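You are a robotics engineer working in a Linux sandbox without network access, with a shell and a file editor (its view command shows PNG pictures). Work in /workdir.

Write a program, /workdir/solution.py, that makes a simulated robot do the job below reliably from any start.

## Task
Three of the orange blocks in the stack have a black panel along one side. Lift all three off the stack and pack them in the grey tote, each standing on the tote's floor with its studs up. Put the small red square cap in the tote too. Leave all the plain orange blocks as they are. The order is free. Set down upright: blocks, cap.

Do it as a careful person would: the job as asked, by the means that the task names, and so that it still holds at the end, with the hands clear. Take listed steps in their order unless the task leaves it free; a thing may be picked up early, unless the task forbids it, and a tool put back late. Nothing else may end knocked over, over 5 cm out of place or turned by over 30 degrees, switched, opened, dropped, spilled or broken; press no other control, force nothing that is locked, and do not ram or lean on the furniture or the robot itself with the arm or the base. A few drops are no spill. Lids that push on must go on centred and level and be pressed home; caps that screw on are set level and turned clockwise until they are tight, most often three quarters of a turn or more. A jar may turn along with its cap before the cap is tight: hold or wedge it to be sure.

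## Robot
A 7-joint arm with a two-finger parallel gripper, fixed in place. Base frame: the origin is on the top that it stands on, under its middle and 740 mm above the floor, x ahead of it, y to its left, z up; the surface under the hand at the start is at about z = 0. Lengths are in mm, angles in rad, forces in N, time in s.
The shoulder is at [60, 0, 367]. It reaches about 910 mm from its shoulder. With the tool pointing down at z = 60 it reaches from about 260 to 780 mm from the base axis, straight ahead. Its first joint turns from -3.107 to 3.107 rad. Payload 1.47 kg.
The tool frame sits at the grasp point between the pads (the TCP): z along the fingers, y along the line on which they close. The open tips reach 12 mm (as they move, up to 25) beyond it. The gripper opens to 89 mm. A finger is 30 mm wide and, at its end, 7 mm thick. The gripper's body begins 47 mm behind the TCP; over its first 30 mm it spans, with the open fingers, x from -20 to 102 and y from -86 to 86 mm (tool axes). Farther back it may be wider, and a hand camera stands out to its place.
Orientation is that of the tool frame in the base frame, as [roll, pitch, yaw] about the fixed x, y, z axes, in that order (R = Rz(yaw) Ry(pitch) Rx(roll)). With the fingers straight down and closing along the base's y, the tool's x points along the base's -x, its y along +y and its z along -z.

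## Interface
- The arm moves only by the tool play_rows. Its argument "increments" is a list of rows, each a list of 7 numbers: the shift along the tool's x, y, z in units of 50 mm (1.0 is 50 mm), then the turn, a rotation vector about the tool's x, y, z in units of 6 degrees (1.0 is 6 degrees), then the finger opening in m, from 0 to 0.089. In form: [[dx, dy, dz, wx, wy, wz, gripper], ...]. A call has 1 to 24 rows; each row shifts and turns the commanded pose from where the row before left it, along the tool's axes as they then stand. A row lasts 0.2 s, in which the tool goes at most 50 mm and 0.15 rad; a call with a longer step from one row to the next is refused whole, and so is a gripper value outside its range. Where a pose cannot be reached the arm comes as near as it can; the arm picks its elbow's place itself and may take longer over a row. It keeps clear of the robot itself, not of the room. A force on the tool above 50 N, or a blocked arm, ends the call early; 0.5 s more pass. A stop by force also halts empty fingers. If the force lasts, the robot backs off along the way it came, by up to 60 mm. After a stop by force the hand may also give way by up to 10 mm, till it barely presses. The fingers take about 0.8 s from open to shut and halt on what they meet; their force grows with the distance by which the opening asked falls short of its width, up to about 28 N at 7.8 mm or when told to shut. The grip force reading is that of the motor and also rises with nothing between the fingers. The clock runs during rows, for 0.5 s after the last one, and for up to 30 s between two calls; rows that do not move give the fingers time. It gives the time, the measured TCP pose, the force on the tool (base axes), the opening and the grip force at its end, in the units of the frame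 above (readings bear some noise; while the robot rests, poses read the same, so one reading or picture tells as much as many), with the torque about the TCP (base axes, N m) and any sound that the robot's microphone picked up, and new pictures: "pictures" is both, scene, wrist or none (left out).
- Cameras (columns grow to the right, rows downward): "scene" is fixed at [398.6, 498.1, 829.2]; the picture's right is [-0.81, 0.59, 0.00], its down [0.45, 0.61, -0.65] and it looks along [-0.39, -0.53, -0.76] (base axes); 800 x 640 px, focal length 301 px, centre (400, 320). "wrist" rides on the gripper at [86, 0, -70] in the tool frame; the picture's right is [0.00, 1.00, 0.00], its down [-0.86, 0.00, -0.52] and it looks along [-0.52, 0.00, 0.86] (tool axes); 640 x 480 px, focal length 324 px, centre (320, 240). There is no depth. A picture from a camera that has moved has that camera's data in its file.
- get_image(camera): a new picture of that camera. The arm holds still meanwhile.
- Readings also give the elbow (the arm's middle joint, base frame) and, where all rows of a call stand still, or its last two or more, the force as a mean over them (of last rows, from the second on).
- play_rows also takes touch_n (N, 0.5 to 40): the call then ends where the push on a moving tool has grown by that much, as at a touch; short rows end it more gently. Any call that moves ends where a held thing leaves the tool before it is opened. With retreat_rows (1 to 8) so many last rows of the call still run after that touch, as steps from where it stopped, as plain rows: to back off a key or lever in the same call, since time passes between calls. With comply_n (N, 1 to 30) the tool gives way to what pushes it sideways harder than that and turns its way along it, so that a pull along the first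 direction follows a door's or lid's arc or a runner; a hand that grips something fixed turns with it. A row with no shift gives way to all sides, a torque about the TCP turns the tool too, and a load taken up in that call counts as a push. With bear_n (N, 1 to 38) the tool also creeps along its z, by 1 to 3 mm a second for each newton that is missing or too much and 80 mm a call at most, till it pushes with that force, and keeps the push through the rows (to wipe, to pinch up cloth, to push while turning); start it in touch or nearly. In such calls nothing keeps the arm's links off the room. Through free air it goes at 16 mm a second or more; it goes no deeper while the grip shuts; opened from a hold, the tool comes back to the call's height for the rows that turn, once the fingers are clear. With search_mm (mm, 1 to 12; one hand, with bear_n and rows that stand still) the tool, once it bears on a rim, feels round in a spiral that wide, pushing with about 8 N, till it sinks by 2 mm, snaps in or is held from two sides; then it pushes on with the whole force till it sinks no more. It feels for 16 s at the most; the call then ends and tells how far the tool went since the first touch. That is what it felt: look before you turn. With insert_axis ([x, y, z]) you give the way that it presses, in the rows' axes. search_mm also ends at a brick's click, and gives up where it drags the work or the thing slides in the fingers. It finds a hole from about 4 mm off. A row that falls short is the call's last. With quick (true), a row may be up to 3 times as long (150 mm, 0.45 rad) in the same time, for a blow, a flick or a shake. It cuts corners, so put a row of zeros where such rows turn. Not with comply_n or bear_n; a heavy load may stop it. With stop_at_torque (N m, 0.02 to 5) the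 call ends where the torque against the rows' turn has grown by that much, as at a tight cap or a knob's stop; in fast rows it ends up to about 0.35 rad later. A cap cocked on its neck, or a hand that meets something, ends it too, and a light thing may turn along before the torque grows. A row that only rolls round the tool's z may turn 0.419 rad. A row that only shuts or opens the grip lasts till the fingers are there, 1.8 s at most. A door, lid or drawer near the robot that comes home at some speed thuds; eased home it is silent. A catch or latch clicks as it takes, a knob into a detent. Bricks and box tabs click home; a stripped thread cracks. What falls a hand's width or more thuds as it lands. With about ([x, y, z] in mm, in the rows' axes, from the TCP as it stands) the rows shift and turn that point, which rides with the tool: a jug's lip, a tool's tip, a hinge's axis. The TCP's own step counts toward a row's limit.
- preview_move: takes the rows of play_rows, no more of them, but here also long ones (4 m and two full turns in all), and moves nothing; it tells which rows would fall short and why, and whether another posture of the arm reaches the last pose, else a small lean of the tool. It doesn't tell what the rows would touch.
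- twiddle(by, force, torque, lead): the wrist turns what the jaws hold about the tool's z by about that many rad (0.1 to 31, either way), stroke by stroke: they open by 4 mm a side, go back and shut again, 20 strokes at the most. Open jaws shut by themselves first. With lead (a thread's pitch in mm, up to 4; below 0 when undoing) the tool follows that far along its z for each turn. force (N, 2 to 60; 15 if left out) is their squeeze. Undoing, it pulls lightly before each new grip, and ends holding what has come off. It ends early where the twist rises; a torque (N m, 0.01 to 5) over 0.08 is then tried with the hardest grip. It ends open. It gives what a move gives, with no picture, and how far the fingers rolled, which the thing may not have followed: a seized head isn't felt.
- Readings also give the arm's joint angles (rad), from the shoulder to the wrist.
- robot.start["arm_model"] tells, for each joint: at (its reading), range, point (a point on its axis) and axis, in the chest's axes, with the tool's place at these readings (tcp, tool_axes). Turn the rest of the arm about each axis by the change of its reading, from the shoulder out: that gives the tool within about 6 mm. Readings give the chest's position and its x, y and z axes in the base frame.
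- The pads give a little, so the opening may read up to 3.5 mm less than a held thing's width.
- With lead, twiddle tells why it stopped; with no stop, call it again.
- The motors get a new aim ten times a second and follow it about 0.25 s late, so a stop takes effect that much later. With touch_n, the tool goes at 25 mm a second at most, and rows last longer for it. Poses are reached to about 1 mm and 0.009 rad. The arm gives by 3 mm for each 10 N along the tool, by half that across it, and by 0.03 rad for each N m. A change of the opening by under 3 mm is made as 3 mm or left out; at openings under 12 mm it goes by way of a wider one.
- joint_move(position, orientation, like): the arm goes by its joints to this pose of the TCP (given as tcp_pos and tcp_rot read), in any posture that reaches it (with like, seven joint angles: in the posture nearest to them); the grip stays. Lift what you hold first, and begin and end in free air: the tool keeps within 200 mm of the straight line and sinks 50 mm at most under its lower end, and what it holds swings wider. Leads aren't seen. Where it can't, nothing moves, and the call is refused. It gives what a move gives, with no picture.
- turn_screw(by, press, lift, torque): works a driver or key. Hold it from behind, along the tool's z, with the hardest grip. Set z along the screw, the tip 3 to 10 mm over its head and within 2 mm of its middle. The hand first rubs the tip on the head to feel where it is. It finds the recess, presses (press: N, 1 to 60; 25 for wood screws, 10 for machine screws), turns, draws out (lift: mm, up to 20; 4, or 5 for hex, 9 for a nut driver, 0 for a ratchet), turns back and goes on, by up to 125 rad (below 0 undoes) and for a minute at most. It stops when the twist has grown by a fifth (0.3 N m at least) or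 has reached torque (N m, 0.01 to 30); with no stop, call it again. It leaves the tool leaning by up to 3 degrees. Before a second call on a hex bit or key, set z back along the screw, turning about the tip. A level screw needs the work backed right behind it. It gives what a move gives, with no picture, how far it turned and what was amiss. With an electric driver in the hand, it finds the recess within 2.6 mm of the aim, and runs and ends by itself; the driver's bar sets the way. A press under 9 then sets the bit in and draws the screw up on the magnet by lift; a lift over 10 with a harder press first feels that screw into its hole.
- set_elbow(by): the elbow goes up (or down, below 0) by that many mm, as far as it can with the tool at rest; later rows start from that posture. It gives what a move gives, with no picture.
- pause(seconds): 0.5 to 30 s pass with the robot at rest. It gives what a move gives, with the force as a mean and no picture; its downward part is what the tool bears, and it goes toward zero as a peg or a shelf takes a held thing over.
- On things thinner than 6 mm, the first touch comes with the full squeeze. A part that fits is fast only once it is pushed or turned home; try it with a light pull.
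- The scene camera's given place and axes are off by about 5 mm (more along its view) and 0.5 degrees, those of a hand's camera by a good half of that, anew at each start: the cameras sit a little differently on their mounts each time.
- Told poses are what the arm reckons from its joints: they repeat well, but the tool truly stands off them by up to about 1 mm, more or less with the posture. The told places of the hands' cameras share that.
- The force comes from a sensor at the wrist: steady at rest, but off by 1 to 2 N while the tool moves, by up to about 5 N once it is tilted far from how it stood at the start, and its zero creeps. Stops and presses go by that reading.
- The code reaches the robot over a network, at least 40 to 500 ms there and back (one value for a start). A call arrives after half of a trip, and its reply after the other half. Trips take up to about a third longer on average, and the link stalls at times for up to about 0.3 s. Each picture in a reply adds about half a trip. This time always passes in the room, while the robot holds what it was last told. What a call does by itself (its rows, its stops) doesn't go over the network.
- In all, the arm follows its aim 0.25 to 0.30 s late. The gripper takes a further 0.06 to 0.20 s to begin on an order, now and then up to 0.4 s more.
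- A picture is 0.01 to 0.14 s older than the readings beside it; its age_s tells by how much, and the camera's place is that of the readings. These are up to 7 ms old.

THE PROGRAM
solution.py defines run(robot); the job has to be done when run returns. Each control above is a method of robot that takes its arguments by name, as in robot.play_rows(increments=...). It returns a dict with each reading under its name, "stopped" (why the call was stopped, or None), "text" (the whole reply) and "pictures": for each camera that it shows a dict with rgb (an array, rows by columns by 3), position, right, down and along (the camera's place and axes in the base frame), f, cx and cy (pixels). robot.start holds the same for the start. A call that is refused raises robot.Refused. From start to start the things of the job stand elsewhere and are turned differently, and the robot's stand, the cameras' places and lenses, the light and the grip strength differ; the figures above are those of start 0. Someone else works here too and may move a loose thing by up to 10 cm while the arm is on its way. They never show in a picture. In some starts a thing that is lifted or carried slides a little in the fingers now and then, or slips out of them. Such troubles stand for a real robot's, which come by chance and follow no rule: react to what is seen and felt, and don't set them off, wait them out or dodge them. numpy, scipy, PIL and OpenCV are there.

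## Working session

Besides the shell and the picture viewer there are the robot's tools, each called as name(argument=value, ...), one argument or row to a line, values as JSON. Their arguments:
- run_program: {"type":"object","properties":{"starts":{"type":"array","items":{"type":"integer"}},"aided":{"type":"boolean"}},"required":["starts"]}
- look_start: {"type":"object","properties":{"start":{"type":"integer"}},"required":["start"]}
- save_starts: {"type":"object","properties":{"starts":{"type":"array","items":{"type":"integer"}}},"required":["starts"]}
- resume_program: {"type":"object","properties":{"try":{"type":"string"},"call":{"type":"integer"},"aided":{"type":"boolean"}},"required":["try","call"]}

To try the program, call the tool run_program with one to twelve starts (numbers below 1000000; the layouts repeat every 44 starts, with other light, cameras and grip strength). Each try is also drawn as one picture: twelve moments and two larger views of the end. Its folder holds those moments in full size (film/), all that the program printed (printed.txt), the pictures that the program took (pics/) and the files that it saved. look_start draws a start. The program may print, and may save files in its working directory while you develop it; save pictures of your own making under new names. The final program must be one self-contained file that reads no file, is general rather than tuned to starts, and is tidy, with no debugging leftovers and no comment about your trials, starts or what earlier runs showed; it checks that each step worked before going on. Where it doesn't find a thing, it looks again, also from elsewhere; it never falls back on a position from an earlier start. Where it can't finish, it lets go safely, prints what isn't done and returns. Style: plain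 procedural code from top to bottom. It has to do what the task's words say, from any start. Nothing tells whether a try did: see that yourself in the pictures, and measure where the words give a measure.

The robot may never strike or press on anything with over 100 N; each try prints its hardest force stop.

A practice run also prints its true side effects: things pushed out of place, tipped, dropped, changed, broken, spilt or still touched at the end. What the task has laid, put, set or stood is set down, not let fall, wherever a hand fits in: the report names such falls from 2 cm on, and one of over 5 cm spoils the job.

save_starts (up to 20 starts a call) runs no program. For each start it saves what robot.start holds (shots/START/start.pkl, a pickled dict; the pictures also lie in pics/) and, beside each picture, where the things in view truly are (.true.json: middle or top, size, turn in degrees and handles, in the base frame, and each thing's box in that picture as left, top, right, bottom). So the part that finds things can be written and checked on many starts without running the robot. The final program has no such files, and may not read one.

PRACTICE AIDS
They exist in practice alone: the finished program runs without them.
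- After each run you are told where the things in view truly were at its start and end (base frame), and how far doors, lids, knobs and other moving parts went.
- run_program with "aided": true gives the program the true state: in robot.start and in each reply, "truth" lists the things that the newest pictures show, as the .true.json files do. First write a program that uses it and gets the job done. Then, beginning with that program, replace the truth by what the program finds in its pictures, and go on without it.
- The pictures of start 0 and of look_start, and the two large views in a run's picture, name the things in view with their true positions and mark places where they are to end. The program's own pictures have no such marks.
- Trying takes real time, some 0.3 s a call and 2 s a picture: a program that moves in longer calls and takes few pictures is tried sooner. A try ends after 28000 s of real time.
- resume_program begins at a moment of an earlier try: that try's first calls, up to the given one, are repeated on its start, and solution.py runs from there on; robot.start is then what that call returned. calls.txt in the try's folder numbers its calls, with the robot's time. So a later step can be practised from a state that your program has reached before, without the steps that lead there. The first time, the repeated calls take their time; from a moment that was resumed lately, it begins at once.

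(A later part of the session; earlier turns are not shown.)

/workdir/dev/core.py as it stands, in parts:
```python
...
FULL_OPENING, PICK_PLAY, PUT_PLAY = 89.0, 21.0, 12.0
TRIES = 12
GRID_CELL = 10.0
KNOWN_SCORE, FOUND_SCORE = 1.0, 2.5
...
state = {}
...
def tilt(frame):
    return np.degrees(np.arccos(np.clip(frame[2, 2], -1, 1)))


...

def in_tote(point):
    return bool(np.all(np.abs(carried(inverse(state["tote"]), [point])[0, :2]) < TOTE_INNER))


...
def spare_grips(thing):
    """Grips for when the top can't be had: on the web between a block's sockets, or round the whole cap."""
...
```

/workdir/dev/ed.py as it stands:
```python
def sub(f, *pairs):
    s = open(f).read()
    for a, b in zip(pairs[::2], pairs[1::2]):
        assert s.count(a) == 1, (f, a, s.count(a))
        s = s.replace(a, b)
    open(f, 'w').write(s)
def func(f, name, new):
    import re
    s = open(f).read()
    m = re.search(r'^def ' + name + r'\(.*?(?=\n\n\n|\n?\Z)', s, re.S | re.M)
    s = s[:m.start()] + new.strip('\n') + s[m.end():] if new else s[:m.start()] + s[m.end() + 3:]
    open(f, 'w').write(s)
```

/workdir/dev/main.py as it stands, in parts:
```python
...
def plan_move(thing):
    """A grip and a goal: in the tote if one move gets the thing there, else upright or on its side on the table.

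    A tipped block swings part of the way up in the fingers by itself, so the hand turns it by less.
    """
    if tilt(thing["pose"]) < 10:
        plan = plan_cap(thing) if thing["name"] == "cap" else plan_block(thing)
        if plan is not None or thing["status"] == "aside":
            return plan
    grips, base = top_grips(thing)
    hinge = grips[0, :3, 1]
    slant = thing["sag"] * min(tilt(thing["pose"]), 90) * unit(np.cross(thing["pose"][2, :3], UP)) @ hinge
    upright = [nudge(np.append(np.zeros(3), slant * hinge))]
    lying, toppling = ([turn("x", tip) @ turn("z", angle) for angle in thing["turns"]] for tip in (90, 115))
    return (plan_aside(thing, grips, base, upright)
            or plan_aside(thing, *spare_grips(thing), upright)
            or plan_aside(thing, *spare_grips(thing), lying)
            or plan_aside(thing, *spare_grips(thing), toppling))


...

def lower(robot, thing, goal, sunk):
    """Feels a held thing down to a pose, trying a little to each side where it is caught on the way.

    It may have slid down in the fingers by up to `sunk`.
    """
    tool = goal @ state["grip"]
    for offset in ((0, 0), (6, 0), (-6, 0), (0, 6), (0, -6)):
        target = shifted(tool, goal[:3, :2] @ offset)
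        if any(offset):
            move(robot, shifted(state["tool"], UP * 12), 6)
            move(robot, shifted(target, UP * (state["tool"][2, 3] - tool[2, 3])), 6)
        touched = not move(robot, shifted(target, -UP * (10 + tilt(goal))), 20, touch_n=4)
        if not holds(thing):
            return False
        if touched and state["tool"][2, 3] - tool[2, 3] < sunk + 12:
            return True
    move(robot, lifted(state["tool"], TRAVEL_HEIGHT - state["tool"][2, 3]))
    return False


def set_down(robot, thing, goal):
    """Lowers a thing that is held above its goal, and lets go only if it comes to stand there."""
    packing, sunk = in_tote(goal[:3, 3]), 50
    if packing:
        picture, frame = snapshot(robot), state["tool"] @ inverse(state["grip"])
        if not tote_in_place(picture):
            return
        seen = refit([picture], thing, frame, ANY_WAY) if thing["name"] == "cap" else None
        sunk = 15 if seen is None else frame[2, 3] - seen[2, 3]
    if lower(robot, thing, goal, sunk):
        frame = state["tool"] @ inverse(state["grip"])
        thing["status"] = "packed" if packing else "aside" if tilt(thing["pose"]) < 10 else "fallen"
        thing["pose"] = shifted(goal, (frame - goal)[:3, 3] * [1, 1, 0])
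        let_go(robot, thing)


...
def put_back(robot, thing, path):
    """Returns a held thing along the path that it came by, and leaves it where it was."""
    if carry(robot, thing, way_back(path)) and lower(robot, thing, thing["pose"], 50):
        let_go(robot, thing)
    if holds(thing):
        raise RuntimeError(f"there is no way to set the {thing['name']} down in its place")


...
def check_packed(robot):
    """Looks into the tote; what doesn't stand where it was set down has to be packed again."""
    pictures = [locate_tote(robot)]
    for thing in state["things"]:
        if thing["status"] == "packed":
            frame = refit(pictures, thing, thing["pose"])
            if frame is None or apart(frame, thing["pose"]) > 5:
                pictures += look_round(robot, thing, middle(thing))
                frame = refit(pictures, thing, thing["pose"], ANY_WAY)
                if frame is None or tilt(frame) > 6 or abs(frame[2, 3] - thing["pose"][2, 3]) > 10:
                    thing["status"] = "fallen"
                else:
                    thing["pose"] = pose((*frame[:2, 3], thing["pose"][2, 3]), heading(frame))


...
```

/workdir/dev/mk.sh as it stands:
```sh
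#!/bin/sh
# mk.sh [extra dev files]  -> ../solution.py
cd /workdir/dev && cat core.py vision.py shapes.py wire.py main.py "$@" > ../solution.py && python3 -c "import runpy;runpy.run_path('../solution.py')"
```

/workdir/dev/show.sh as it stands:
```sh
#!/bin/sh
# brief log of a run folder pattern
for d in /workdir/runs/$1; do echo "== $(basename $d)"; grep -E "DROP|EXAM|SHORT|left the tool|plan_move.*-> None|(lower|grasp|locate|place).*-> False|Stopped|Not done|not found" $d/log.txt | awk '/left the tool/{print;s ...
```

```bash
cd /workdir/dev; ./show.sh '040*'
```

```text
== 040_start75
DROP fake
99 c42 tote_in_place(pic17) -> False
EXAM block 90 true ([447, 265, 51], 90)
EXAM block 0 true ([379, 348, 64], 0)
285 c113 grasp( block:fallen<379 347 101 h1 t0> <50 0 23 h90 t180>) -> False
EXAM block 0 true ([334, 310, 64], 0)
STOP 164 [465, 1, 155] 0 LEFT
442 c164 lower( block:stacked<145 584 260 h179 t0> <501 36 105 h42 t0> 15) -> False
EXAM block 0 true ([521, 50, 68], 0)
DROP fake
629 c232 tote_in_place(pic60) -> False
== 040_start88
DROP fake
63 c30 tote_in_place(pic11) -> False
DROP fake
237 c103 tote_in_place(pic24) -> False
== 040_start89
DROP fake
150 c66 tote_in_place(pic17) -> False
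DROP fake
246 c105 tote_in_place(pic24) -> False
== 040_start90
DROP fake
144 c63 lower( block:stacked<503 -323 260 h-2 t0> <377 248 105 h-2 t0> 15) -> False
DROP fake
327 c137 tote_in_place(pic28) -> False
```

```bash
cd /workdir/dev; awk '/DROP fake/{f++} f==1' ../runs/040_start75/log.txt | head -12 | cut -c1-200;  sed -n 38,50p ../runs/040_start75/calls.txt | tr '\n' ';'; echo; awk '/DROP fake/{f++} f==1' ../runs/040_start90/log.txt | head -12 | cut -c1-120
```

```text
   DROP fake [-25.  72.   0.]
78 c34 plan_move(block:stacked<348.8 571.6 260.6 h177.3 t0>) -> [<-50.5 0.0 23.5 h-90.0 t180> <469.9 -66.1 105.6 h-137.7 t0>] gap 88.8 [0.5s]
   SHUT 38 53.2
90 c38 grasp( block:stacked<348.8 571.6 260.6 h177.3 t0> <-50.5 0.0 23.5 h-90.0 t180>) -> True gap 53.2 [0.0s]
99 c42 tote_in_place(pic17) -> False gap 53.2 [0.0s]
   STOP 45 [400.5, 569.2, 344.6] 52.8 [0.0, 0.1, -2.8] stopped in row 1: the force on the tool changed by as much as was aske []
108 c45 lower( block:stacked<348.8 571.6 260.6 h177.3 t0> <348.8 571.6 260.6 h177.3 t0> 50) -> True gap 52.8 [0.0s]
   STOP 46 [400.4, 569.2, 345.5] 66.0 [0.0, 0.4, -0.3]  ['heard: thud']
118 c51 fit_tote([pic18] <473.6 21.2 180.0 h42.3 t0>) -> [<498.6 -50.5 180.0 h42.3 t0> 1.00 <0.0 -0.0 0.0 h-0.0 t0>] gap 88.8 [0.1s]
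122 c53 fit_stacked(pic19 <348.8 571.6 260.6 h177.3 t0>) -> None gap 88.8 [0.1s]
125 c55 fit_stacked(pic20 <348.8 571.6 260.6 h177.3 t0>) -> None gap 88.8 [0.1s]
129 c57 fit_stacked(pic21 <348.8 571.6 260.6 h177.3 t0>) -> None gap 88.8 [0.1s]
38 90.0 s play_rows;39 92.0 s play_rows;40 97.7 s play_rows;41 99.0 s play_rows;42 99.4 s get_image;43 105.3 s play_rows;44 106.9 s play_rows;45 108.5 s play_rows;46 110.2 s play_rows;47 111.3 s play_rows;48 112.6 s play_rows;49 114.5 s play_rows;50 118.1 s joint_move;
   DROP fake [ 34. -45.   0.]
102 c41 plan_move(block:stacked<503.4 -323.9 260.6 h-2.7 t0>) -> [<50.5 0.0 23.5 h-90.0 t180> <377.8 248.1 105.6 h-2.1 t
   SHUT 45 53.1
112 c45 grasp( block:stacked<503.4 -323.9 260.6 h-2.7 t0> <50.5 0.0 23.5 h-90.0 t180>) -> True gap 53.1 [0.0s]
121 c49 tote_in_place(pic14) -> True gap 49.9 [0.0s]
   STOP 50 [427.9, 246.8, 246.1] 49.6 [0.4, 0.1, -2.0] stopped in row 6: the force on the tool changed by as much as was
   STOP 53 [434.1, 246.0, 244.2] 49.6 [-0.4, -0.2, -1.7] stopped in row 2: the force on the tool changed by as much as w
   STOP 56 [422.8, 246.8, 246.3] 49.6 [0.2, -0.2, -1.7] stopped in row 1: the force on the tool changed by as much as wa
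   STOP 59 [427.9, 252.8, 244.4] 49.6 [0.1, -0.1, -0.6] stopped in row 2: the force on the tool changed by as much as wa
   STOP 62 [428.4, 240.0, 243.9] 49.6 [-0.2, -0.1, -1.4] stopped in row 1: the force on the tool changed by as much as w
144 c63 lower( block:stacked<503.4 -323.9 260.6 h-2.7 t0> <377.8 248.1 105.6 h-2.1 t0> 15) -> False gap 49.6 [0.0s]
   STOP 66 [553.6, -326.4, 302.8] 48.1 [0.1, 0.2, -1.9] stopped in row 3: the force on the tool changed by as much as wa
```

```bash
cd /workdir/dev; cat > /tmp/e.py <<'E'
import sys; sys.path.insert(0,'/workdir/dev')
from ed import *
sub('main.py','def lower(robot, thing, goal, sunk):','def lower(robot, thing, goal, sunk=SLIDE):',
'''    It may have slid down in the fingers by up to `sunk`.
    """
    tool = goal @ state["grip"]
''','''    It may have slid down in the fingers by up to `sunk`, and hangs lower still if it was picked up tipped.
    """
    tool, leeway = goal @ state["grip"], sunk + (12 if upright(thing) else 32)
''','tool[2, 3] < sunk + 12:','tool[2, 3] < leeway:',
'packing, sunk = in_tote(goal[:3, 3]), 50','packing, sunk = in_tote(goal[:3, 3]), SLIDE',
'''        sunk = 15 if seen is None else frame[2, 3] - seen[2, 3]
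''','''        if seen is not None:
            sunk = frame[2, 3] - seen[2, 3]
''','thing["pose"], 50):','thing["pose"]):',
'''    if tilt(thing["pose"]) < 10:
''','''    if upright(thing):
''','"aside" if tilt(thing["pose"]) < 10 else','"aside" if upright(thing) else',
'    upright = [nudge','    standing = [nudge','grips, base, upright)','grips, base, standing)','*spare_grips(thing), upright)','*spare_grips(thing), standing)',
'or abs(frame[2, 3] - thing["pose"][2, 3]) > 10:','or np.linalg.norm((frame - thing["pose"])[:3, 3]) > 12:')
sub('core.py','''def in_tote(''','''def upright(thing):
    return tilt(thing["pose"]) < 10


def in_tote(''','TRIES = 12\n','SLIDE = 15.0\nTRIES = 12\n')
E
python3 /tmp/e.py; ./mk.sh trace.py
```

```text
(no output)
```

run_program(
  starts=[91,92,93,94,95,96,97,98,99,100,101,102],
  aided=true,
)

```text
start 91: the program ran to its end; ended at 261 s after 110 calls; force stops 0; side effects: none; picture: runs/041_start91/film.png
truly, at the start (base frame, mm): star block middle [707.0, -333.0, 222.0], turned 87.0 degrees; crate top [621.0, 174.0, 4.0], turned 139.0 degrees; star block middle [502.0, -323.0, 222.0], turned 87.0 degrees; star block middle [498.0, -426.0, 222.0], turned 87.0 degrees; cap marker middle [235.0, -150.0, 47.0], turned 180.0 degrees; grey tote middle [621.0, 174.0, 90.0], turned 139.0 degrees
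truly, at the end (base frame, mm): star block middle [615.0, 261.0, 68.0], turned -131.0 degrees; crate top [621.0, 174.0, 4.0], turned 139.0 degrees; star block middle [714.0, 108.0, 68.0], turned -41.0 degrees; star block middle [533.0, 167.0, 68.0], turned -131.0 degrees; cap marker middle [571.0, 135.0, 153.0], turned -41.0 degrees; grey tote middle [621.0, 174.0, 90.0], turned 139.0 degrees

start 92: the program ran to its end; ended at 232 s after 93 calls; force stops 0; side effects: none; picture: runs/041_start92/film.png
truly, at the start (base frame, mm): star block middle [657.0, -583.0, 222.0], turned 87.0 degrees; crate top [360.0, -136.0, 4.0], turned -114.0 degrees; star block middle [452.0, -573.0, 222.0], turned 87.0 degrees; star block middle [448.0, -676.0, 222.0], turned 87.0 degrees; cap marker middle [1.0, -354.0, 47.0], turned 8.0 degrees
truly, at the end (base frame, mm): star block middle [399.0, -22.0, 68.0], turned -115.0 degrees; star block middle [303.0, -238.0, 68.0], turned -114.0 degrees; star block middle [351.0, -130.0, 68.0], turned -114.0 degrees; cap marker middle [398.0, -151.0, 153.0], turned 65.0 degrees; grey tote middle [360.0, -136.0, 90.0], turned -114.0 degrees

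start 93: the program ran to its end; ended at 266 s after 99 calls; force stops 0; side effects: none; picture: runs/041_start93/film.png
truly, at the start (base frame, mm): star block middle [807.0, -333.0, 222.0], turned 87.0 degrees; crate top [503.0, 358.0, 4.0], turned -77.0 degrees; star block middle [602.0, -323.0, 222.0], turned 87.0 degrees; star block middle [598.0, -426.0, 222.0], turned 87.0 degrees; cap marker middle [278.0, -35.0, 47.0], turned -59.0 degrees
truly, at the end (base frame, mm): star block middle [470.0, 466.0, 68.0], turned -77.0 degrees; crate top [503.0, 358.0, 4.0], turned -77.0 degrees; star block middle [456.0, 285.0, 68.0], turned 13.0 degrees; star block middle [577.0, 313.0, 68.0], turned 13.0 degrees; cap marker middle [566.0, 363.0, 153.0], turned -167.0 degrees; grey tote middle [503.0, 358.0, 90.0], turned -77.0 degrees
truly, parts that move: match timer power switch turns from -10 (shut) to 10 (open) degrees: -10 at the start, -10 to -10 on the way, -10 at the end

start 94: the program ran to its end; ended at 261 s after 93 calls; force stops 0; side effects: none; picture: runs/041_start94/film.png
truly, at the start (base frame, mm): star block middle [144.0, 583.0, 222.0], turned -93.0 degrees; crate top [434.0, 93.0, 4.0], turned 105.0 degrees; star block middle [348.0, 573.0, 222.0], turned -93.0 degrees; star block middle [353.0, 676.0, 222.0], turned -93.0 degrees; cap marker middle [779.0, 375.0, 47.0], turned 149.0 degrees; block middle [147.0, 686.0, 222.0], turned -93.0 degrees; block middle [143.0, 583.0, 121.0], turned -93.0 degrees; block middle [348.0, 573.0, 121.0], turned -93.0 degrees; block middle [152.0, 789.0, 222.0], turned -93.0 degrees; block middle [357.0, 779.0, 222.0], turned -93.0 degrees
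truly, at the end (base frame, mm): star block middle [395.0, 203.0, 68.0], turned 105.0 degrees; star block middle [454.0, -22.0, 68.0], turned -75.0 degrees; star block middle [424.0, 90.0, 68.0], turned -75.0 degrees; cap marker middle [473.0, 102.0, 153.0], turned -165.0 degrees; grey tote middle [434.0, 93.0, 90.0], turned 105.0 degrees

start 95: the program ran to its end; ended at 245 s after 94 calls; force stops 0; side effects: none; picture: runs/041_start95/film.png
truly, at the start (base frame, mm): star block middle [683.0, 456.0, 222.0], turned 177.0 degrees; crate top [254.0, 390.0, 4.0], turned 135.0 degrees; star block middle [673.0, 252.0, 222.0], turned 177.0 degrees; star block middle [776.0, 247.0, 222.0], turned 177.0 degrees; cap marker middle [473.0, -283.0, 47.0], turned -80.0 degrees
truly, at the end (base frame, mm): star block middle [348.0, 313.0, 68.0], turned 135.0 degrees; star block middle [248.0, 383.0, 68.0], turned -45.0 degrees; star block middle [162.0, 465.0, 68.0], turned -44.0 degrees; cap marker middle [199.0, 500.0, 153.0], turned 136.0 degrees; grey tote middle [254.0, 390.0, 90.0], turned 135.0 degrees

start 96: the program ran to its end; ended at 241 s after 108 calls; force stops 0; side effects: none; picture: runs/041_start96/film.png
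truly, at the start (base frame, mm): star block middle [807.0, -333.0, 222.0], turned 87.0 degrees; crate top [586.0, 216.0, 4.0], turned -1.0 degrees; star block middle [602.0, -323.0, 222.0], turned 87.0 degrees; star block middle [598.0, -426.0, 222.0], turned 87.0 degrees; cap marker middle [251.0, -89.0, 47.0], turned 105.0 degrees; block middle [603.0, -323.0, 121.0], turned 87.0 degrees; block middle [593.0, -529.0, 222.0], turned 87.0 degrees; block middle [598.0, -426.0, 121.0], turned 87.0 degrees; block middle [592.0, -529.0, 121.0], turned 87.0 degrees; block middle [588.0, -632.0, 222.0], turned 87.0 degrees
truly, at the end (base frame, mm): star block middle [648.0, 154.0, 68.0], turned 90.0 degrees; crate top [586.0, 216.0, 4.0], turned -1.0 degrees; star block middle [472.0, 209.0, 68.0], turned -1.0 degrees; star block middle [649.0, 278.0, 68.0], turned 89.0 degrees; cap marker middle [598.0, 280.0, 153.0], turned 0.0 degrees; grey tote middle [586.0, 216.0, 90.0], turned -1.0 degrees

start 97: the program ran to its end; ended at 243 s after 94 calls; force stops 0; side effects: none; picture: runs/041_start97/film.png
truly, at the start (base frame, mm): star block middle [806.0, -333.0, 222.0], turned 87.0 degrees; crate top [668.0, 101.0, 4.0], turned -38.0 degrees; star block middle [602.0, -323.0, 222.0], turned 87.0 degrees; star block middle [597.0, -426.0, 222.0], turned 87.0 degrees; cap marker middle [277.0, -367.0, 47.0], turned -143.0 degrees; grey tote middle [668.0, 101.0, 90.0], turned -38.0 degrees
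truly, at the end (base frame, mm): star block middle [658.0, 190.0, 68.0], turned -128.0 degrees; crate top [668.0, 101.0, 4.0], turned -38.0 degrees; star block middle [764.0, 40.0, 68.0], turned 142.0 degrees; star block middle [583.0, 91.0, 68.0], turned -128.0 degrees; cap marker middle [621.0, 60.0, 153.0], turned 52.0 degrees; grey tote middle [668.0, 101.0, 90.0], turned -38.0 degrees

start 98: the program ran to its end; ended at 219 s after 93 calls; force stops 0; side effects: none; picture: runs/041_start98/film.png
truly, at the start (base frame, mm): star block middle [594.0, 123.0, 222.0], turned 132.0 degrees; crate top [245.0, 432.0, 4.0], turned 179.0 degrees; star block middle [442.0, -15.0, 222.0], turned 132.0 degrees; star block middle [512.0, -91.0, 222.0], turned 132.0 degrees; cap marker middle [211.0, -293.0, 47.0], turned 138.0 degrees; block middle [442.0, -14.0, 121.0], turned 132.0 degrees; block middle [581.0, -167.0, 222.0], turned 132.0 degrees; block middle [664.0, 47.0, 222.0], turned 132.0 degrees; block middle [594.0, 123.0, 121.0], turned 132.0 degrees; block middle [733.0, -29.0, 222.0], turned 132.0 degrees
truly, at the end (base frame, mm): star block middle [182.0, 371.0, 68.0], turned 89.0 degrees; crate top [245.0, 432.0, 4.0], turned 179.0 degrees; star block middle [356.0, 419.0, 68.0], turned 179.0 degrees; star block middle [187.0, 493.0, 68.0], turned -91.0 degrees; cap marker middle [237.0, 492.0, 153.0], turned 179.0 degrees; grey tote middle [245.0, 432.0, 90.0], turned 179.0 degrees

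start 99: the program ran to its end; ended at 272 s after 103 calls; force stops 0; side effects: none; picture: runs/041_start99/film.png
truly, at the start (base frame, mm): star block middle [806.0, -19.0, 222.0], turned 132.0 degrees; crate top [399.0, 242.0, 4.0], turned -158.0 degrees; star block middle [654.0, -156.0, 222.0], turned 132.0 degrees; star block middle [724.0, -232.0, 222.0], turned 132.0 degrees; cap marker middle [242.0, -320.0, 47.0], turned -100.0 degrees; block middle [654.0, -156.0, 121.0], turned 132.0 degrees
truly, at the end (base frame, mm): star block middle [296.0, 194.0, 68.0], turned 22.0 degrees; crate top [399.0, 242.0, 4.0], turned -158.0 degrees; star block middle [436.0, 323.0, 68.0], turned 111.0 degrees; star block middle [480.0, 208.0, 68.0], turned 112.0 degrees; cap marker middle [432.0, 189.0, 153.0], turned 21.0 degrees; grey tote middle [399.0, 242.0, 90.0], turned -158.0 degrees

start 100: the program ran to its end; ended at 536 s after 219 calls; force stops 0; side effects: none; picture: runs/041_start100/film.png
truly, at the start (base frame, mm): star block middle [707.0, -333.0, 222.0], turned 87.0 degrees; crate top [421.0, 102.0, 4.0], turned 147.0 degrees; star block middle [502.0, -323.0, 222.0], turned 87.0 degrees; star block middle [498.0, -426.0, 222.0], turned 87.0 degrees; cap marker middle [257.0, -290.0, 47.0], turned 97.0 degrees; block middle [493.0, -529.0, 222.0], turned 87.0 degrees; block middle [488.0, -632.0, 222.0], turned 87.0 degrees; block middle [498.0, -426.0, 121.0], turned 87.0 degrees; block middle [503.0, -323.0, 121.0], turned 87.0 degrees; block middle [492.0, -529.0, 121.0], turned 87.0 degrees; block middle [703.0, -436.0, 222.0], turned 87.0 degrees
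truly, at the end (base frame, mm): star block middle [437.0, 13.0, 68.0], turned 57.0 degrees; crate top [421.0, 102.0, 4.0], turned 147.0 degrees; star block middle [323.0, 155.0, 68.0], turned 147.0 degrees; star block middle [506.0, 121.0, 68.0], turned 57.0 degrees; cap marker middle [464.0, 148.0, 153.0], turned -33.0 degrees; grey tote middle [421.0, 102.0, 90.0], turned 147.0 degrees

start 101: the program ran to its end; ended at 261 s after 115 calls; force stops 0; side effects: none; picture: runs/041_start101/film.png
truly, at the start (base frame, mm): star block middle [807.0, -333.0, 222.0], turned 87.0 degrees; crate top [542.0, 118.0, 4.0], turned 12.0 degrees; star block middle [602.0, -323.0, 222.0], turned 87.0 degrees; star block middle [598.0, -426.0, 222.0], turned 87.0 degrees; cap marker middle [234.0, -418.0, 47.0], turned 171.0 degrees; grey tote middle [542.0, 118.0, 90.0], turned 12.0 degrees
truly, at the end (base frame, mm): star block middle [618.0, 68.0, 68.0], turned 102.0 degrees; crate top [542.0, 118.0, 4.0], turned 12.0 degrees; star block middle [435.0, 86.0, 68.0], turned 12.0 degrees; star block middle [592.0, 191.0, 68.0], turned 102.0 degrees; cap marker middle [541.0, 180.0, 153.0], turned -78.0 degrees; grey tote middle [542.0, 118.0, 90.0], turned 12.0 degrees

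start 102: the program ran to its end; ended at 246 s after 94 calls; force stops 0; side effects: none; picture: runs/041_start102/film.png
truly, at the start (base frame, mm): star block middle [144.0, 583.0, 222.0], turned -93.0 degrees; crate top [452.0, 123.0, 4.0], turned -21.0 degrees; star block middle [348.0, 573.0, 222.0], turned -93.0 degrees; star block middle [353.0, 676.0, 222.0], turned -93.0 degrees; cap marker middle [833.0, 272.0, 47.0], turned 12.0 degrees; grey tote middle [452.0, 123.0, 90.0], turned -21.0 degrees
truly, at the end (base frame, mm): star block middle [345.0, 155.0, 68.0], turned 158.0 degrees; crate top [452.0, 123.0, 4.0], turned -21.0 degrees; star block middle [534.0, 157.0, 68.0], turned 69.0 degrees; star block middle [486.0, 40.0, 68.0], turned 68.0 degrees; cap marker middle [535.0, 22.0, 153.0], turned 69.0 degrees; grey tote middle [452.0, 123.0, 90.0], turned -21.0 degrees
```

```bash
cd /workdir/dev; ./show.sh '041*'
```

```text
== 041_start100
STOP 62 [446, -424, 343] 12 LEFT
209 c91 grasp( cap:standing<257 -290 94 h8 t0> <39 -0 -14 h-90 t165>) -> False
EXAM cap 0 true ([310, -270, 47], 0)
STOP 125 [444, 90, 296] 0 LEFT
EXAM cap 67 true ([440, 92, 164], 67)
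EXAM cap 0 true ([540, 371, 47], 0)
== 041_start101
STOP 27 [755, -321, 348] 0 LEFT
STOP 38 [753, -320, 360] 0 LEFT
== 041_start102
== 041_start91
STOP 47 [552, -326, 352] 4 LEFT
== 041_start92
== 041_start93
== 041_start94
== 041_start95
== 041_start96
STOP 29 [753, -320, 361] 33 LEFT
== 041_start97
== 041_start98
== 041_start99
STOP 45 [617, -188, 340] 2 LEFT
```

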